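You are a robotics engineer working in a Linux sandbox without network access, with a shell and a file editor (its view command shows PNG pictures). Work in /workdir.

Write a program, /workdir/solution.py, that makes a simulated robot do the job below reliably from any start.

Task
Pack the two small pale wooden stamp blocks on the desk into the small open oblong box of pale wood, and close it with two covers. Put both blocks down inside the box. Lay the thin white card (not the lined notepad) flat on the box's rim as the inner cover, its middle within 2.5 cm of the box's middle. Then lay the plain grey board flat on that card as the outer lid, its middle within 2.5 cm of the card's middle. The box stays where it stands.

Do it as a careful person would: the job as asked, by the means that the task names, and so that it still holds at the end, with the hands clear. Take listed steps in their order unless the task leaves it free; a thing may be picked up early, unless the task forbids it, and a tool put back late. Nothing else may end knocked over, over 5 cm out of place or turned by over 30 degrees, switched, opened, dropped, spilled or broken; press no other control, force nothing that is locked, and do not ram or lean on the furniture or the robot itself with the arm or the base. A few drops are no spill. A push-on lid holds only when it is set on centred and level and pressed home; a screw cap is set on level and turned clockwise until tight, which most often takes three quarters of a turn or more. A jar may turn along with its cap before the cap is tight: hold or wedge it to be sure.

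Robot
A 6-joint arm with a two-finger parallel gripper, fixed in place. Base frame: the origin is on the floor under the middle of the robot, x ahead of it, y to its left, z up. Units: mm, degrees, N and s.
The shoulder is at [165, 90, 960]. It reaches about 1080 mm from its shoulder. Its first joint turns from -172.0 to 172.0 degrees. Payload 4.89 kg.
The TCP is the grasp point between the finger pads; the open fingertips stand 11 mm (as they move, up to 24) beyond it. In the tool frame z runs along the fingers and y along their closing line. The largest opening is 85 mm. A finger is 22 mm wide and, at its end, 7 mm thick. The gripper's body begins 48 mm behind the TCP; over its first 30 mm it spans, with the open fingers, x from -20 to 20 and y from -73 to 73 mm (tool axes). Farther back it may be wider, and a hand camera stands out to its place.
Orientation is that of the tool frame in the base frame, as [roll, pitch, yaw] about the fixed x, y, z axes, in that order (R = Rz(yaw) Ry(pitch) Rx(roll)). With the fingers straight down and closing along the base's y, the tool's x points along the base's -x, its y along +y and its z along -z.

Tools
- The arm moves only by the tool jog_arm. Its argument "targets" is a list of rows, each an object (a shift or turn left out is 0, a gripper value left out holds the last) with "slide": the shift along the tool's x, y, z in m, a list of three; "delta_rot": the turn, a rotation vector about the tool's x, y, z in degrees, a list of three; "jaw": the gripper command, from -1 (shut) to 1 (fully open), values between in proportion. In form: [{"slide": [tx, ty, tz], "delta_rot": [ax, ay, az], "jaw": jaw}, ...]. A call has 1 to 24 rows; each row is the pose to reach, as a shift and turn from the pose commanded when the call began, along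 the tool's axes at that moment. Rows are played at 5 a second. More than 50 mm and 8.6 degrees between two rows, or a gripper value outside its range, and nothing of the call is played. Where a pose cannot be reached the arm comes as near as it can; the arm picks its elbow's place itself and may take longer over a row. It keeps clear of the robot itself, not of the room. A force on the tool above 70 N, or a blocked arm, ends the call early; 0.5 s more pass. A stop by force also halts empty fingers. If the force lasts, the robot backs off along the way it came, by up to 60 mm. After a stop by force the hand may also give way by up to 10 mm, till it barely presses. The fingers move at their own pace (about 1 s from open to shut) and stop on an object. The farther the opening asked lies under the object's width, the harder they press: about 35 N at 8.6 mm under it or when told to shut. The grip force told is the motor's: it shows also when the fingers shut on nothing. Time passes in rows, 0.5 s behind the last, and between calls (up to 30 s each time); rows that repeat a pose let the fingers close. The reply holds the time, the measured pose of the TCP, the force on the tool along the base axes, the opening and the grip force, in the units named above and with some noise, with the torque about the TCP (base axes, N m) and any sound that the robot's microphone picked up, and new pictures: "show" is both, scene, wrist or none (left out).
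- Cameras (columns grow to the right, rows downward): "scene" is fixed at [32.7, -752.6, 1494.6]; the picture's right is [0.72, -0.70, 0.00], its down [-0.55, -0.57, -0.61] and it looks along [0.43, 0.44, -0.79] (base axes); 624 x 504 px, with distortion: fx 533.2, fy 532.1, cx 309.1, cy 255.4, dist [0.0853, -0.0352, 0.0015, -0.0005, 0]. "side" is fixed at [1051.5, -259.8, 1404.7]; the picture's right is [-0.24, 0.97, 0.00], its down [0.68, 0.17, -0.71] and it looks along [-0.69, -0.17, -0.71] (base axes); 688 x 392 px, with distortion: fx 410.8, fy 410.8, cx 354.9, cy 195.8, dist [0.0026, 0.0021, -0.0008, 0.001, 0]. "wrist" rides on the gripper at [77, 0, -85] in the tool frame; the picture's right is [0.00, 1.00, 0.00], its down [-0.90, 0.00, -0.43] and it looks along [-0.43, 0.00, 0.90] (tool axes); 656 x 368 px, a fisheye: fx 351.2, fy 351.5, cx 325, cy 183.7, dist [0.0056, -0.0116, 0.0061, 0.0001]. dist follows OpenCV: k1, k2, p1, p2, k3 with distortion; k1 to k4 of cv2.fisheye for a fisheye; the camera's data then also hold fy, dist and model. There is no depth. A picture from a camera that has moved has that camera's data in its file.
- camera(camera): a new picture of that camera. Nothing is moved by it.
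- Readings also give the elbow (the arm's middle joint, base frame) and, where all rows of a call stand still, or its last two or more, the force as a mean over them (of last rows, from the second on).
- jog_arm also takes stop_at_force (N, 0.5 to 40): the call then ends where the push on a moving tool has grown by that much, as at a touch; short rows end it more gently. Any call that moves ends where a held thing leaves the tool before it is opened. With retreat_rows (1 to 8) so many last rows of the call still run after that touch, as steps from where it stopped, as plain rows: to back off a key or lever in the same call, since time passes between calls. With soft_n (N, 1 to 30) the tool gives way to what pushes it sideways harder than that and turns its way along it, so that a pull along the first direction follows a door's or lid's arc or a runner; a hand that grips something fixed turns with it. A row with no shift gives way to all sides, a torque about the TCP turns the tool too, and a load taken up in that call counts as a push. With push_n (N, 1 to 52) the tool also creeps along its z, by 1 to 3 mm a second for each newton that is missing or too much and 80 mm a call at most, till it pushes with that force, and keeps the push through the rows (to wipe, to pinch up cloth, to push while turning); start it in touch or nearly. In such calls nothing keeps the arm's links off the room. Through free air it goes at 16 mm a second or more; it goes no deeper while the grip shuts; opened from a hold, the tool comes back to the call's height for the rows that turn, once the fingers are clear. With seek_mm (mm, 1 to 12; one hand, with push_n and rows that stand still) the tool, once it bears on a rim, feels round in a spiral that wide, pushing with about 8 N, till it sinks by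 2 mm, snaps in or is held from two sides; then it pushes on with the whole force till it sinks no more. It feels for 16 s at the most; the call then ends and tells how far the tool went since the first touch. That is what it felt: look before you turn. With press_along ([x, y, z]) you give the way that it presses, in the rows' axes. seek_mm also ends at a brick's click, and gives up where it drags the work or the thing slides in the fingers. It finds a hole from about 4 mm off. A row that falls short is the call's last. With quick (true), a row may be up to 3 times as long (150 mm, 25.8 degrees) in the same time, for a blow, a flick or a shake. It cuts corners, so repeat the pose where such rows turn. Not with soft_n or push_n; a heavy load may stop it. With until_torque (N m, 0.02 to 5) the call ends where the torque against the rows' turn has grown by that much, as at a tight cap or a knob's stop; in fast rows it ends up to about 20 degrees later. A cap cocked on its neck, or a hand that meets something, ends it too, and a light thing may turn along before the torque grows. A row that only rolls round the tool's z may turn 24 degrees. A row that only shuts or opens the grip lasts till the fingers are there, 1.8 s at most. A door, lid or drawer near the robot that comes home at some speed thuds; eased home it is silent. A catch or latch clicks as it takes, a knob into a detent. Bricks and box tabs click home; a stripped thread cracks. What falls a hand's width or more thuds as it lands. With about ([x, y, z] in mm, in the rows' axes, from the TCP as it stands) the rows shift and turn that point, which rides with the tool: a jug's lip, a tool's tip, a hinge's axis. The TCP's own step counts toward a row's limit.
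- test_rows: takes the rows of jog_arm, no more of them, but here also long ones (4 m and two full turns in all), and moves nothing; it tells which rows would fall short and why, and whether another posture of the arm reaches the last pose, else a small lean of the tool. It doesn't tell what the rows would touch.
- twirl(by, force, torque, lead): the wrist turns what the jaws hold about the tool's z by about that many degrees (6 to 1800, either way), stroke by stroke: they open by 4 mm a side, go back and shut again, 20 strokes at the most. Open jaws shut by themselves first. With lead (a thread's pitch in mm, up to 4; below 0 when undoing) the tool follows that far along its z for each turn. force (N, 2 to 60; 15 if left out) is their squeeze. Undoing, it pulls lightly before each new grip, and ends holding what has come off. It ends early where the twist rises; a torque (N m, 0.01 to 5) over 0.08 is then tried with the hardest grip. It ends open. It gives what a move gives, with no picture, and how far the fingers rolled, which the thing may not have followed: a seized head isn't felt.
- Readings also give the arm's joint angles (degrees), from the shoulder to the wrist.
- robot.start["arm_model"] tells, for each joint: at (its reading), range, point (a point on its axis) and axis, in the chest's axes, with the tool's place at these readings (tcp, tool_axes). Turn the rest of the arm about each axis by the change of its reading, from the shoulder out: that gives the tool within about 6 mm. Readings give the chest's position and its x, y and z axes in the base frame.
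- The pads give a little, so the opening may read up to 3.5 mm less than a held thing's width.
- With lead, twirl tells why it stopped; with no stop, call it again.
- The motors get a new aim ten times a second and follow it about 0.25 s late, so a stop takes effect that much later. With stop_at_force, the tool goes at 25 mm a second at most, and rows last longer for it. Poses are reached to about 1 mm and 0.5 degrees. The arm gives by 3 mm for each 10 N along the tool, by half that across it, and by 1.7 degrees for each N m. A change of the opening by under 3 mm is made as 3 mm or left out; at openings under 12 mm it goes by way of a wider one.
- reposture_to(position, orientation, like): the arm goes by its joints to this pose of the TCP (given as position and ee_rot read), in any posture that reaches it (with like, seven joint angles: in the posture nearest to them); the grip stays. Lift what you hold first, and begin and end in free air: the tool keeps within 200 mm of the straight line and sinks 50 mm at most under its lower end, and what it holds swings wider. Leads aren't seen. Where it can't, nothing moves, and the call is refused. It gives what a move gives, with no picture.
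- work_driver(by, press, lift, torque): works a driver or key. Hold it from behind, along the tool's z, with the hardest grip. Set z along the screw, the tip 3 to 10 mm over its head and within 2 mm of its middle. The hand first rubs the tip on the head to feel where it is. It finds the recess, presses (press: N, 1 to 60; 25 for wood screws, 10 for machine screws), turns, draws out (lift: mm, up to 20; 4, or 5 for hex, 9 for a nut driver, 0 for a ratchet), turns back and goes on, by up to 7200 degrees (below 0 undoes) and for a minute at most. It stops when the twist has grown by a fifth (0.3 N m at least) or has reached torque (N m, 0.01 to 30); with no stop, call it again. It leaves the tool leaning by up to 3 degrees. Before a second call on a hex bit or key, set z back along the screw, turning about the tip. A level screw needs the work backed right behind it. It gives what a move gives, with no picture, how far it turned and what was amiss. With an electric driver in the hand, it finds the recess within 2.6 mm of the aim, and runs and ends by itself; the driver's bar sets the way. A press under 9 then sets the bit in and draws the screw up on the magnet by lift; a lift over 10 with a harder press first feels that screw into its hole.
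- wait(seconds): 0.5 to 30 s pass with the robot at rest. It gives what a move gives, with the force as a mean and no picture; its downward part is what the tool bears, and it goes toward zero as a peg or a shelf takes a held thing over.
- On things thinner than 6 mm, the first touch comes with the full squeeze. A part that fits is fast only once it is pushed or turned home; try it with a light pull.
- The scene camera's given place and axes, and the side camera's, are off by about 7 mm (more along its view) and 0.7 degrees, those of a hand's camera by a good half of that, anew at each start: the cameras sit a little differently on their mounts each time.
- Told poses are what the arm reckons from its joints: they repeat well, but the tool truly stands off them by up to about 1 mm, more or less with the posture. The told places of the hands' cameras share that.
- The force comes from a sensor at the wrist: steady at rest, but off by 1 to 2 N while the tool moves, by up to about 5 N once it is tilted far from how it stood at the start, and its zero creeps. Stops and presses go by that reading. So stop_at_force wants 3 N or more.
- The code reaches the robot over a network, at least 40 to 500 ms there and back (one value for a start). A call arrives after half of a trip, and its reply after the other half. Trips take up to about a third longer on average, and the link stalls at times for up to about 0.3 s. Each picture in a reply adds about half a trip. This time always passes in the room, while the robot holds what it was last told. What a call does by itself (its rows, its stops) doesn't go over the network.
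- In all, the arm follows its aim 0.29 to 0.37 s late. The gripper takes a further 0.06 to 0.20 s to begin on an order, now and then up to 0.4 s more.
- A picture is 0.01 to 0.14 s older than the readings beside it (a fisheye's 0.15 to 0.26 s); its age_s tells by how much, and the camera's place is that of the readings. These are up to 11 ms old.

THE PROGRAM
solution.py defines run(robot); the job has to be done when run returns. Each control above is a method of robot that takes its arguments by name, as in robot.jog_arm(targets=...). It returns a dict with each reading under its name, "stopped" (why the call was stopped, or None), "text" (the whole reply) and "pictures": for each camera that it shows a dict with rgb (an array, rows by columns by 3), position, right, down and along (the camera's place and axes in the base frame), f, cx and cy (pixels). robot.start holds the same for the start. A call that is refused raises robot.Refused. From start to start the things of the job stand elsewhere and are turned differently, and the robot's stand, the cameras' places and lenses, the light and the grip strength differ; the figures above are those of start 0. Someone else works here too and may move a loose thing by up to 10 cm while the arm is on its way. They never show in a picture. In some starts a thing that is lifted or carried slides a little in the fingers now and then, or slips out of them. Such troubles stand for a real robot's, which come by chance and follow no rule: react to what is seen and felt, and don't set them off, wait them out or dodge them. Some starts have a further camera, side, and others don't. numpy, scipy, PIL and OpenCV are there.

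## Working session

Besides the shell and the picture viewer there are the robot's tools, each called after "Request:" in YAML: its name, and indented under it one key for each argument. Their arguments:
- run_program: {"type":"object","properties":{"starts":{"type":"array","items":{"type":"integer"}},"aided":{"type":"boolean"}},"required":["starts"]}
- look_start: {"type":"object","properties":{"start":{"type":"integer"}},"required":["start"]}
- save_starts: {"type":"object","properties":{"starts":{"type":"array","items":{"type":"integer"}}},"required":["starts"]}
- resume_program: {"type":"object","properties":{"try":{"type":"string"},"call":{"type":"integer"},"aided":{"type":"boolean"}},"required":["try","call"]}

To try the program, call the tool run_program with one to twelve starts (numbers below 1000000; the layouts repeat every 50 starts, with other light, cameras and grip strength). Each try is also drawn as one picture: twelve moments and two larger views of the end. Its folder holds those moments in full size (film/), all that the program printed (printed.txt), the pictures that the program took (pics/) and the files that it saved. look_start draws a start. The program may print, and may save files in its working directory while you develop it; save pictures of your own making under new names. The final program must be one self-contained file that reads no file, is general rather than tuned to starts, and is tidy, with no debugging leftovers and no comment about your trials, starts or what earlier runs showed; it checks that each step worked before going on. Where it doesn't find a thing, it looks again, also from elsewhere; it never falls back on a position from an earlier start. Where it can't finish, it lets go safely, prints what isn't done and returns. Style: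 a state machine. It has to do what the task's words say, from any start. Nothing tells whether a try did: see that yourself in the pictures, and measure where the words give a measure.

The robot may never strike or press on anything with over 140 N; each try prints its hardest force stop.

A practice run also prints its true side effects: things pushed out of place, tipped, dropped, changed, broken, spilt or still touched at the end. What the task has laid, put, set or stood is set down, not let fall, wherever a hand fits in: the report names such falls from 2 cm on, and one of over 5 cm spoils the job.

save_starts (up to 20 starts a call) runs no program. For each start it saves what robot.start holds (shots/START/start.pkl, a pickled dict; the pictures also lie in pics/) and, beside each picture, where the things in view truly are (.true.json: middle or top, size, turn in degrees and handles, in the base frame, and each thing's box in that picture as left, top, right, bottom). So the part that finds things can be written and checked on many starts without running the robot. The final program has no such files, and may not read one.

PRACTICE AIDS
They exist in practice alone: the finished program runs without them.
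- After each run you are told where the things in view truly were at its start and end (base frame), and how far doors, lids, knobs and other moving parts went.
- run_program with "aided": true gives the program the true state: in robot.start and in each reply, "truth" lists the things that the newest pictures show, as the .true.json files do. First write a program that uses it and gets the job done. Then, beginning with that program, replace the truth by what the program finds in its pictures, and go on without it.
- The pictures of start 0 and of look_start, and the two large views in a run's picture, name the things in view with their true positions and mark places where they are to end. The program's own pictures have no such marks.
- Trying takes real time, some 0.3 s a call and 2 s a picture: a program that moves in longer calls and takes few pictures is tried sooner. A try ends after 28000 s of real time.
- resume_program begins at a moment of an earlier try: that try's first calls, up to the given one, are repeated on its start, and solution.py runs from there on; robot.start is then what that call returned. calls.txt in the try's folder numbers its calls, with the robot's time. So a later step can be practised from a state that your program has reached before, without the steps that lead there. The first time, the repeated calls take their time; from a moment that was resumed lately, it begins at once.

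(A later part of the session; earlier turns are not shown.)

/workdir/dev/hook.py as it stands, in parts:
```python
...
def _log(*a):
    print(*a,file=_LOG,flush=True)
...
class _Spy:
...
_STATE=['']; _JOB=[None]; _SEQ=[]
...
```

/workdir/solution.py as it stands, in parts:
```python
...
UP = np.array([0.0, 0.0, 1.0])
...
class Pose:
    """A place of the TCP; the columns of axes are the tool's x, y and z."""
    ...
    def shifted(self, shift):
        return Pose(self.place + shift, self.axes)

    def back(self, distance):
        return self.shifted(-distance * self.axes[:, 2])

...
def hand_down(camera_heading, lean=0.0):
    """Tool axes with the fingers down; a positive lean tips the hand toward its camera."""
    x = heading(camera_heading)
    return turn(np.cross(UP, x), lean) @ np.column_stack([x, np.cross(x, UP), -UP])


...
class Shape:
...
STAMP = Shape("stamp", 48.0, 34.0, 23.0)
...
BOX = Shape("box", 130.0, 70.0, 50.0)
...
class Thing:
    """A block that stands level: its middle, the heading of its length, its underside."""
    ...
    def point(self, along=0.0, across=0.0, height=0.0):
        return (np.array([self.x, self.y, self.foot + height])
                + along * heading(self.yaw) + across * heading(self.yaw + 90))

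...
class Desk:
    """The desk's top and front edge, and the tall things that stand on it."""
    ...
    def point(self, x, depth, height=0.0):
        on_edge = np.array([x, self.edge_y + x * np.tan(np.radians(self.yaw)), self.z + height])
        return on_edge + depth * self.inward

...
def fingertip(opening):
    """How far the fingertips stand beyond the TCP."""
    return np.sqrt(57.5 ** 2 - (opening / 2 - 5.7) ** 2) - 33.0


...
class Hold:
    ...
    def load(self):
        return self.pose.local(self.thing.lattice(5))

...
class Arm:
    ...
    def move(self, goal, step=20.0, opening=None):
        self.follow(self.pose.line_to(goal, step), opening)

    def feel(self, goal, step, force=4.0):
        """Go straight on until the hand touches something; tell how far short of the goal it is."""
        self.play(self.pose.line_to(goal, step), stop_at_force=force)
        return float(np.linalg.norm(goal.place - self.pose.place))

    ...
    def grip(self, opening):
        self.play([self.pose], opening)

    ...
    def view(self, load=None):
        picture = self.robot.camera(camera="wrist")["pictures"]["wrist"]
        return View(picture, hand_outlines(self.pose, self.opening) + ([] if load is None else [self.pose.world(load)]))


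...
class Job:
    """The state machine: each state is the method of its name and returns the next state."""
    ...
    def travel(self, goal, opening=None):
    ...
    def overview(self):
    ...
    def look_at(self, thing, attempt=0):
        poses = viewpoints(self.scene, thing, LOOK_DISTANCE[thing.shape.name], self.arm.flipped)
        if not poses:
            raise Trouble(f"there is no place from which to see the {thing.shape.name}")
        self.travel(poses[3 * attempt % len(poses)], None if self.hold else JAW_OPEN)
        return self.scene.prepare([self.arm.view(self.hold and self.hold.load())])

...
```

```bash
cd /workdir && cat runs/010_start22/log.txt; diff <(cut -d, -f1 runs/010_start22/log.txt) <(cut -d, -f1 runs/010_start21/log.txt) | grep '^>' | tr '\n' ';'
```

```text
85 head 457 -292 737 0 (-89.8, [-26.8, 51.2, 122.2, 83.4, -153.0, -90.0], [456.0, -50.0, 737.0], [396.0, -170.0, 837.0])
85 head 400 -292 737 0 (-93.2, [-30.2, 50.7, 129.0, 89.7, -153.1, -90.0], [414.0, -50.0, 737.0], [346.0, -166.0, 837.0])
85 head 600 -292 737 0 (-82.9, [-21.0, 55.4, 102.9, 68.3, -151.9, -90.0], [570.0, -52.0, 737.0], [522.0, -177.0, 837.0])
85 head 457 -392 737 0 (-98.4, [-36.4, 52.9, 112.4, 75.3, -151.9, -90.0], [492.0, -153.0, 737.0], [413.0, -260.0, 837.0])
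85 head 457 -292 825 0 (-88.9, [-27.1, 37.0, 125.7, 72.7, -151.8, -90.0], [452.0, -50.0, 825.0], [391.0, -169.0, 925.0])
85 head 750 -330 787 0 (-80.3, [-19.8, 60.5, 75.6, 46.1, -150.5, -90.0], [709.0, -91.0, 787.0], [664.0, -218.0, 887.0])
85 head 750 -330 787 9 (-77.7, [-20.5, 59.1, 71.9, 24.7, -146.1, -76.4], [699.0, -96.0, 825.0], [678.0, -232.0, 921.0])
30 head 457 -292 737 0 (-94.9, [-25.5, 51.7, 118.7, 80.4, -159.4, -90.0], [478.0, -51.0, 737.0], [420.0, -172.0, 837.0])
30 head 400 -292 737 0 (-98.4, [-28.7, 50.9, 125.5, 86.4, -159.7, -90.0], [435.0, -53.0, 737.0], [371.0, -170.0, 837.0])
30 head 600 -292 737 0 (-88.0, [-19.9, 56.6, 99.0, 65.6, -158.1, -90.0], [592.0, -50.0, 737.0], [546.0, -176.0, 837.0])
30 head 457 -392 737 0 (-103.5, [-35.3, 53.8, 108.7, 72.5, -158.2, -90.0], [514.0, -157.0, 737.0], [436.0, -266.0, 837.0])
30 head 457 -292 825 0 (-94.9, [-25.5, 38.4, 121.5, 69.9, -159.4, -90.0], [478.0, -51.0, 825.0], [420.0, -172.0, 925.0])
30 head 750 -330 787 0 (-86.3, [-18.8, 63.0, 69.7, 42.7, -157.5, -90.0], [735.0, -88.0, 787.0], [691.0, -215.0, 887.0])
30 head 750 -330 787 9 (-87.2, [-19.0, 65.3, 58.9, 11.1, -156.5, -68.6], [738.0, -91.0, 825.0], [732.0, -231.0, 917.0])
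x -292 -80 (348.6, [-44.4, 54.7, 145.1, 109.8, -125.6, -90.0], [307.0, -54.0, 737.0], [213.0, -149.0, 837.0])
x -292 -90 (306.2, [-43.7, 54.8, 145.3, 110.1, -136.3, -90.0], [306.0, -50.0, 737.0], [214.0, -147.0, 837.0])
x -292 -100 (261.2, [-45.0, 55.0, 145.6, 110.6, -145.0, -90.0], [303.0, -54.0, 737.0], [209.0, -148.0, 837.0])
x -292 -110 bad
x -342 -80 (354.4, [-51.8, 53.0, 142.0, 105.1, -118.2, -90.0], [312.0, -104.0, 737.0], [207.0, -187.0, 837.0])
x -342 -90 (315.6, [-50.6, 52.9, 141.8, 104.7, -129.4, -90.0], [316.0, -100.0, 737.0], [212.0, -185.0, 837.0])
x -342 -100 (272.5, [-51.3, 52.9, 141.7, 104.6, -138.7, -90.0], [315.0, -104.0, 737.0], [210.0, -187.0, 837.0])
x -342 -110 (232.2, [-52.8, 52.6, 141.0, 103.6, -147.2, -90.0], [315.0, -115.0, 737.0], [208.0, -196.0, 837.0])
x -392 -80 (360.2, [-57.3, 51.7, 137.8, 99.5, -112.7, -90.0], [318.0, -154.0, 737.0], [205.0, -226.0, 837.0])
x -392 -90 (320.3, [-56.4, 51.7, 137.8, 99.5, -123.6, -90.0], [320.0, -150.0, 737.0], [209.0, -224.0, 837.0])
x -392 -100 (280.0, [-56.6, 51.5, 137.3, 98.8, -133.4, -90.0], [322.0, -154.0, 737.0], [210.0, -228.0, 837.0])
x -392 -110 (237.8, [-58.0, 51.4, 136.6, 98.0, -142.0, -90.0], [321.0, -165.0, 737.0], [207.0, -236.0, 837.0])
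x -440 -80 (354.4, [-63.1, 51.0, 134.3, 95.3, -106.9, -90.0], [312.0, -202.0, 737.0], [193.0, -262.0, 837.0])
x -440 -90 (310.9, [-63.1, 51.1, 134.8, 95.9, -116.9, -90.0], [311.0, -198.0, 737.0], [191.0, -259.0, 837.0])
x -440 -100 (268.8, [-63.4, 51.1, 134.5, 95.6, -126.6, -90.0], [311.0, -202.0, 737.0], [191.0, -262.0, 837.0])
x -440 -110 (218.1, [-66.1, 51.1, 134.6, 95.6, -133.9, -90.0], [301.0, -213.0, 737.0], [178.0, -267.0, 837.0])
> 85 head 457 -292 825 0 (-89.8;> 30 head 457 -392 737 0 (-104.4;> 30 head 457 -292 825 0 (-95.8;> x -342 -80 (360.2;> x -392 -80 (365.9;
```

```bash
cd /workdir
grep -n -m1 'left the tool' runs/009_start6/calls.txt | cut -c1-80; sed -n '68,76p' runs/009_start6/calls.txt | cut -c1-90
cat > dev/x2.py <<'E'

def run(robot):
    job=_JOB[0]=Job(_Spy(robot)); arm,scene=job.arm,job.scene
    v=_pk.load(open('/workdir/runs/009_start6/views.pkl','rb'))[-1] if False else None
    scene.desk=Desk(z=735.,edge_y=-411.,sorter_x=42.,shade=np.array([736.,-644]),foot=np.array([811.,-667]))
    scene.box=Thing(BOX,841,-527,5,735); job.mapped=True; arm.grip(85)
    def now(shape,turned=0):
        u=min(_T['wooden stamp'],key=lambda u:u['centre'][0]); _log('NOW',u); return Thing(shape,u['centre'][0],u['centre'][1],-104+turned,735.)
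    def looks(t,tag):
        _STATE[0]=tag; job.overview()
        for k in (0,1,4): job.look_at(t,k)
    def tumble(t,aim,lean,width,new_h):
        c=t.point(height=t.shape.height/2); a=hand_down(aim,lean); P=Pose(c-fingertip(width)*a[:,2],a)
        job.travel(P.back(65),width+16); arm.feel(P,4.); arm.grip(0); arm.move(P.shifted(60*UP),10.)
        b=hand_down(aim,-lean); c2=t.point(height=new_h/2); Q=Pose(c2-fingertip(width)*b[:,2],b)
        arm.move(Q.shifted(60*UP),10.); arm.feel(Q.shifted(-2*UP),2.5,3.); arm.grip(width+10); arm.move(Q.back(65),10.); arm.view()
    SIDE=Shape('stamp',48,23,34); END=Shape('stamp',34,23,48)
    t=now(SIDE); looks(t,'side')
    tumble(t,-14,45,48,23); t=now(STAMP); looks(t,'down')
    tumble(t,76,45,34,48); t=now(END,90); looks(t,'end')
    _pk.dump(_VIEWS,open('views.pkl','wb'))
E
cat src/[a-z]_*.py dev/hook.py dev/x2.py > solution.py
```

```text
68 212.3 s jog_arm
69 212.6 s camera
70 217.8 s jog_arm
71 219.1 s jog_arm
72 219.4 s camera
73 222.1 s jog_arm
74 222.4 s camera
75 225.1 s jog_arm
76 225.4 s camera
```

```bash
cd /workdir; ls; wc -l src/*.py dev/*.py
```

```text
build.sh
dev
mont.py
pics
runs
shots
solution.py
src
start0
tr.py
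tr2.py
v
   249 src/a_head.py
   123 src/b_hand.py
   373 src/c_vision.py
   129 src/d_scene.py
   274 src/e_plan.py
    74 src/f_arm.py
   324 src/g_job.py
     8 dev/b1.py
    24 dev/c1.py
    28 dev/cam.py
    19 dev/common.py
    12 dev/d1.py
    18 dev/d2.py
    11 dev/d3.py
    12 dev/d4.py
    13 dev/d5.py
    14 dev/d6.py
    20 dev/e1.py
    28 dev/e2.py
    42 dev/e3.py
    13 dev/e4.py
     4 dev/ed.py
    41 dev/explib.py
    24 dev/g1.py
    18 dev/g2.py
    90 dev/hook.py
    14 dev/k1.py
    11 dev/p1.py
    40 dev/pl.py
    11 dev/pl2.py
    21 dev/rnd.py
    12 dev/runs.py
     9 dev/show.py
    16 dev/t1.py
    11 dev/t2.py
    26 dev/x1.py
    21 dev/x2.py
  2177 total
```

```bash
cd /workdir; cat src/a_head.py src/b_hand.py
```

```text
"""Pack two stamps into a wooden box and close it with a card and a board.

The hand camera finds the desk, the tall things on it and the things of the job by
their outlines.  The stamps are pinched from above and set down in the box.  Each
cover is slid over the desk's front edge, taken by its faces with a level hand and
laid on the box.  Lengths are in mm and angles in degrees, in the base frame.
"""
from collections import Counter
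from dataclasses import dataclass, replace
from enum import Enum, auto
from itertools import product

import cv2
import numpy as np
from scipy.optimize import least_squares
from scipy.spatial.transform import Rotation

UP = np.array([0.0, 0.0, 1.0])


class Trouble(Exception):
    """A step did not work out; the job looks again and goes on from what it sees."""


# ---------------------------------------------------------------- geometry

def turn(axis, angle):
    axis = np.asarray(axis, float)
    return Rotation.from_rotvec(axis / np.linalg.norm(axis) * angle, degrees=True).as_matrix()


def heading(angle):
    return np.array([np.cos(np.radians(angle)), np.sin(np.radians(angle)), 0.0])


def bearing(way):
    return float(np.degrees(np.arctan2(way[1], way[0])))


def wrap(angle, period=360.0):
    return (angle + period / 2) % period - period / 2


def ramp(value, low, high):
    return np.clip((value - low) / (high - low), 0.0, 1.0)


def grid(*axes):
    return np.stack(np.meshgrid(*axes, indexing="ij"), -1).reshape(-1, len(axes))


def span(reach, step):
    count = int(reach // step)
    return step * np.arange(-count, count + 1.0)


@dataclass(frozen=True, eq=False)
class Pose:
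    """A place of the TCP; the columns of axes are the tool's x, y and z."""
    place: np.ndarray
    axes: np.ndarray

    def shifted(self, shift):
        return Pose(self.place + shift, self.axes)

    def back(self, distance):
        return self.shifted(-distance * self.axes[:, 2])

    def turned(self, pivot, axis, angle):
        spin = turn(axis, angle)
        return Pose(pivot + spin @ (self.place - pivot), spin @ self.axes)

    def world(self, points):
        return points @ self.axes.T + self.place

    def local(self, points):
        return (points - self.place) @ self.axes

    def way_to(self, other):
        """The shift and the rotation vector that lead to another pose, in the tool's axes."""
        return self.local(other.place), Rotation.from_matrix(self.axes.T @ other.axes).as_rotvec(degrees=True)

    def line_to(self, other, step, twist=6.0):
        """Evenly spaced poses up to another one, at most step mm and twist degrees apart."""
        shift, spin = self.way_to(other)
        count = int(np.ceil(max(np.linalg.norm(shift) / step, np.linalg.norm(spin) / twist, 1)))
        return [Pose(self.world(shift * t), self.axes @ Rotation.from_rotvec(spin * t, degrees=True).as_matrix())
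                for t in np.linspace(0, 1, count + 1)[1:]]

    def through(self, corners, step, twist=6.0):
        return [pose for one, two in zip([self, *corners], corners) for pose in one.line_to(two, step, twist)]


def hand_down(camera_heading, lean=0.0):
    """Tool axes with the fingers down; a positive lean tips the hand toward its camera."""
    x = heading(camera_heading)
    return turn(np.cross(UP, x), lean) @ np.column_stack([x, np.cross(x, UP), -UP])


def hand_level(finger_heading, pitch=0.0):
    """Tool axes with one finger above the other; a positive pitch points them downward."""
    z = heading(finger_heading)
    return turn(np.cross(UP, z), pitch) @ np.column_stack([np.cross(UP, z), UP, z])


@dataclass(frozen=True)
class Shape:
    name: str
    length: float
    width: float
    height: float


STAMP = Shape("stamp", 48.0, 34.0, 23.0)
STAMP_ON_SIDE = Shape("stamp", 48.0, 23.0, 34.0)
BOX = Shape("box", 130.0, 70.0, 50.0)
CARD = Shape("card", 148.0, 105.0, 1.0)
BOARD = Shape("board", 160.0, 120.0, 4.0)
BOX_WALL, BOX_FLOOR = 4.5, 5.0
DESK_HEIGHT = 735.0     # nominal; the hand feels for the true one
TRIM_WIDTH, TRIM_THICK = 27.0, 15.0     # the wooden strip along the desk's front
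SHADE_RADIUS, SHADE_RIM, LAMP_HEIGHT = 83.0, 151.0, 305.0
FOOT_RADIUS, FOOT_HEIGHT = 70.0, 30.0
SORTER_HEIGHT = 410.0
LAMP_BERTH = 7.0


@dataclass(frozen=True)
class Thing:
    """A block that stands level: its middle, the heading of its length, its underside."""
    shape: Shape
    x: float
    y: float
    yaw: float
    foot: float
    score: float = 1.0

    @property
    def top(self):
        return self.foot + self.shape.height

    @property
    def xy(self):
        return np.array([self.x, self.y])

    def point(self, along=0.0, across=0.0, height=0.0):
        return (np.array([self.x, self.y, self.foot + height])
                + along * heading(self.yaw) + across * heading(self.yaw + 90))

    def local(self, points):
        return (points - self.point()) @ turn(UP, self.yaw)

    def lattice(self, count=2, grow=0.0):
        """Points spread evenly over the underside and the top."""
        unit = np.linspace(-1, 1, count)
        local = grid(unit * (self.shape.length / 2 + grow), unit * (self.shape.width / 2 + grow),
                     [0.0, self.shape.height])
        return local @ turn(UP, self.yaw).T + self.point()

    def distance(self, points):
        half = np.array([self.shape.length, self.shape.width, self.shape.height]) / 2
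        return block_distance(np.abs(self.local(points) - half[2] * UP) - half)

    def reach(self, way):
        """How far it extends from its middle in a level direction."""
        return float(((self.lattice() - self.point()) @ way).max())

    def radius(self, way):
        """How far its outline lies from its middle in a level direction."""
        return 0.5 / np.abs(self.local(self.point() + way)[:2] / [self.shape.length, self.shape.width]).max()

    def at(self, point, yaw=None):
        return replace(self, x=point[0], y=point[1], foot=point[2], yaw=self.yaw if yaw is None else yaw)

    def gap_to(self, other):
        return float(np.linalg.norm(self.xy - other.xy))


@dataclass(frozen=True)
class Pit:
    """The box as an obstacle to a hand that works inside it."""
    box: Thing

    def mouth(self):
        return self.box.lattice(grow=-BOX_WALL)[1::2]

    def distance(self, points):
        local = self.box.local(points)
        to_wall = (np.array([BOX.length, BOX.width]) / 2 - BOX_WALL - np.abs(local[..., :2])).min(-1)
        return block_distance(np.stack([to_wall, local[..., 2] - BOX.height], -1))


def block_distance(beyond):
    """Signed distance to a block, from how far points lie beyond its faces."""
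    return np.linalg.norm(np.maximum(beyond, 0), axis=-1) + np.minimum(beyond.max(-1), 0)


@dataclass
class Desk:
    """The desk's top and front edge, and the tall things that stand on it."""
    z: float = DESK_HEIGHT
    edge_y: float = None        # where the front edge crosses x = 0
    yaw: float = 0.0            # heading of the front edge
    sorter_x: float = None      # the file sorter's face that looks at the work
    shade: np.ndarray = None    # the axes of the lamp's shade and foot
    foot: np.ndarray = None

    @property
    def inward(self):
        return heading(self.yaw - 90)

    def depth(self, points):
        """How far points lie behind the front edge."""
        return (np.asarray(points)[..., :2] - [0.0, self.edge_y]) @ self.inward[:2]

    def point(self, x, depth, height=0.0):
        on_edge = np.array([x, self.edge_y + x * np.tan(np.radians(self.yaw)), self.z + height])
        return on_edge + depth * self.inward

    def area(self, xs, depths, step):
        """Spots (x, y) spread over a part of the top."""
        return np.array([self.point(x, depth)[:2] for x, depth in grid(np.arange(*xs, step), np.arange(*depths, step))])

    def shade_points(self):
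        rings = grid(np.radians([0, 25, 50, 75]), np.radians(np.arange(0, 360, 20)))
        rise, around = rings.T
        unit = np.stack([np.cos(rise) * np.cos(around), np.cos(rise) * np.sin(around), np.sin(rise)], 1)
        return np.array([*self.shade, self.z + SHADE_RIM]) + (SHADE_RADIUS + 3) * unit

    def distance(self, points):
        """Signed distance from points to the desk, the file sorter and the lamp."""
        depth, height = self.depth(points), points[..., 2] - self.z

        def post(axis, radius, low, high):
            out = np.linalg.norm(points[..., :2] - axis, axis=-1) - radius
            return block_distance(np.stack([out, low - height, height - high], -1))

        dome = np.linalg.norm(points - [*self.shade, self.z + SHADE_RIM], axis=-1) - SHADE_RADIUS - LAMP_BERTH
        beside = np.linalg.norm(points[..., :2] - self.shade, axis=-1) - SHADE_RADIUS - LAMP_BERTH
        under = block_distance(np.stack([beside, SHADE_RIM - LAMP_BERTH - height], -1))
        return np.minimum.reduce([
            block_distance(np.stack([-depth, height], -1)),
            block_distance(np.stack([points[..., 0] - self.sorter_x, 40 - depth, height - SORTER_HEIGHT], -1)) - 12,
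            np.where(height < SHADE_RIM, under, dome),
            post(self.shade, 32, SHADE_RIM + 20, LAMP_HEIGHT),
            post(self.foot, FOOT_RADIUS, 0, FOOT_HEIGHT + 5),
            post(self.foot, 50, 0, LAMP_HEIGHT)])


# ---------------------------------------------------------------- the arm and its room

JAW_OPEN = 85.0
FINGER_HALF, FINGER_THICK = 11.5, 14.0
CAMERA = np.array([77.0, 0.0, -85.0])
SHOULDER = np.array([60.0, 0.0, 960.0])     # where the first two joints' axes meet
UPPER_ARM, FOREARM, WRIST_ASIDE, WRIST, TOOL = 425.0, 392.0, 134.0, 100.0, 242.0
JOINT_RANGES = np.array([[-165, 165], [-90, 105], [14, 158], [-55, 260], [-154, 154], [-168, 168]])


def fingertip(opening):
    """How far the fingertips stand beyond the TCP."""
    return np.sqrt(57.5 ** 2 - (opening / 2 - 5.7) ** 2) - 33.0


def finger_spheres(opening, side):
    """One finger's pad and its linkage as rows of (x, y, z, radius) in the tool frame."""
    face, tip = opening / 2, fingertip(opening)
    pad = [(x, side * (face + out), tip - back, 0.0)
           for back, thick in ((0, 7.0), (6, FINGER_THICK), (16, FINGER_THICK), (26, FINGER_THICK), (36, FINGER_THICK))
           for out in (0.0, thick) for x in (-FINGER_HALF, 0.0, FINGER_HALF)]
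    crank = np.arccos((face - 5.7) / 57.5) - np.radians(56.7)
    knuckle = np.array([30.6 + 31.7 * np.cos(crank), -83.5 + 31.7 * np.sin(crank)])
    inner, outer = np.array([face + 10, tip - 45]), np.array([face + 26, tip - 51])
    joints = [inner, (inner + outer) / 2] + [outer + (knuckle - outer) * t for t in (0, 0.33, 0.67, 1)]
    links = [(x, side * y, z, 7.5) for y, z in joints for x in (-8.5, 8.5)]
    return np.array(pad), np.array(links)


def hand_spheres(opening):
    """Fingers, body, camera and cable block as rows of (x, y, z, radius)."""
    body = [(0, -15, -66, 21), (0, 15, -66, 21), (83, 0, -98, 24), (55, 0, -114, 12)]
    body += [(0, 0, z, 40) for z in (-100, -125, -150)]
    body += [(-48, y, z, 9) for y in (-9, 9) for z in (-86, -99, -112)]
    return np.vstack([*finger_spheres(opening, -1), *finger_spheres(opening, 1), body])




def hand_outlines(pose, opening):
    """Clouds of points whose hulls cover the fingers in the hand camera's picture."""
    star = np.vstack([np.eye(3), -np.eye(3)])
    return [pose.world((part[:, None, :3] + (part[:, None, 3:] + 3.0) * star).reshape(-1, 3))
            for side in (-1, 1) for part in finger_spheres(opening, side)]


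def posture(pose, flipped):
    """The six joint angles for a pose and spheres that cover the links, or None out of reach."""
    finger = pose.axes[:, 2]
    wrist = pose.place - TOOL * finger - SHOULDER
    with np.errstate(invalid="ignore", divide="ignore"):
        swing = np.degrees(np.arctan2(wrist[1], wrist[0]) - np.arcsin(WRIST_ASIDE / np.hypot(*wrist[:2])))
        ahead, left = heading(swing), heading(swing + 90)
        bend = np.arccos(finger @ left) * (-1 if flipped else 1)
        link = np.cross(finger, left) / np.sin(bend)
        end = wrist - WRIST * link - WRIST_ASIDE * left
        elbow = np.arccos((end @ end - UPPER_ARM ** 2 - FOREARM ** 2) / (2 * UPPER_ARM * FOREARM))
        lift = np.arctan2(end @ ahead, end[2]) - np.arctan2(FOREARM * np.sin(elbow), UPPER_ARM + FOREARM * np.cos(elbow))
        nod = wrap(np.degrees(lift + elbow - np.arctan2(link @ ahead, link[2])) - 14) + 104
        roll = np.arctan2(np.cross(pose.axes[:, 0], link) @ finger, -link @ pose.axes[:, 0])
        joints = np.array([swing, np.degrees(lift), np.degrees(elbow), nod, np.degrees(bend), np.degrees(roll)])
        if not (np.isfinite(joints).all() and (np.abs(np.sin(bend)) > 0.3)):
            return None
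    crook = UPPER_ARM * (np.sin(lift) * ahead + np.cos(lift) * UP)
    middles = [crook + (end - crook) * t for t in np.linspace(0, 1, 8)]
    middles += [end + WRIST_ASIDE * left * t for t in (0.5, 1)] + [wrist + finger * z for z in (0, 50)]
    return joints, np.column_stack([np.array(middles) + SHOULDER, [65] + [55] * 7 + [62, 62, 62, 45]])


def tool_axes(joints):
    swing, lift, elbow, nod, bend, roll = joints
    left = heading(swing + 90)
    link = turn(left, lift + elbow + 90 - nod) @ UP
    finger = turn(link, -bend) @ left
    x = turn(finger, roll) @ -link
    return np.column_stack([x, np.cross(finger, x), finger])


class Room:
    """What the arm has to keep clear of, with its jaws at some opening and a load in them."""

    def __init__(self, obstacles, opening, load=None, flipped=False):
        self.obstacles, self.flipped = list(obstacles), flipped
        self.spheres = hand_spheres(opening)
        if load is not None:
            self.spheres = np.vstack([self.spheres, np.column_stack([load, np.zeros(len(load))])])

    def clearance(self, *poses):
        """The least gap to any obstacle over the poses; minus infinity where the arm cannot go."""
        least = np.inf
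        for pose in poses:
            joints, links = posture(pose, self.flipped) or (None, None)
            if joints is None or (joints < JOINT_RANGES[:, 0]).any() or (joints > JOINT_RANGES[:, 1]).any():
                return -np.inf
            if self.flipped and links[-2, 0] < SHOULDER[0] + 290:
                return -np.inf      # the wrist would meet the robot's body
            middles = np.vstack([pose.world(self.spheres[:, :3]), links[:, :3]])
            radii = np.concatenate([self.spheres[:, 3], links[:, 3]])
            least = min(least, *((obstacle.distance(middles) - radii).min() for obstacle in self.obstacles))
        return least

    def swing(self, start, goal, step):
        """A straight way on which the wrist's joints turn evenly, and so stay in their ranges."""
        ends = [posture(pose, self.flipped)[0] for pose in (start, goal)]
        turns = [Rotation.from_matrix(tool_axes(ends[0] + (ends[1] - ends[0]) * t)) for t in np.linspace(0, 1, 13)]
        widest = max((one.inv() * two).magnitude() for one, two in zip(turns, turns[1:]))
        count = int(np.ceil(max(np.linalg.norm(goal.place - start.place) / step, np.degrees(widest) * 12 / 7.5, 1)))
        return [Pose(start.place + (goal.place - start.place) * t, tool_axes(ends[0] + (ends[1] - ends[0]) * t))
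                for t in np.linspace(0, 1, count + 1)[1:]]

    def route(self, start, goal, inward, step):
        """Poses of a free way: straight if that can be, else higher up, off the desk or farther out."""
        margin = min(self.clearance(start, goal) - 1.0, 10.0)
        detours = sorted(product((0, 60, 140, 240), (0, 70, 150, 260), (0, 110)), key=sum)
        for (rise, pull, out), ends in product(detours, ((1, 0), (0, 1), (1, 1))):
            detour = rise * UP - pull * inward + out * heading(0)
            first, last = start.shifted(detour * ends[0]), goal.shifted(detour * ends[1])
            if self.clearance(first, last) <= margin:
                continue
            way = start.line_to(first, step) + self.swing(first, last, step) + last.line_to(goal, step)
            if self.clearance(*start.through(way, 15)) > margin:
                return way
        return None
```

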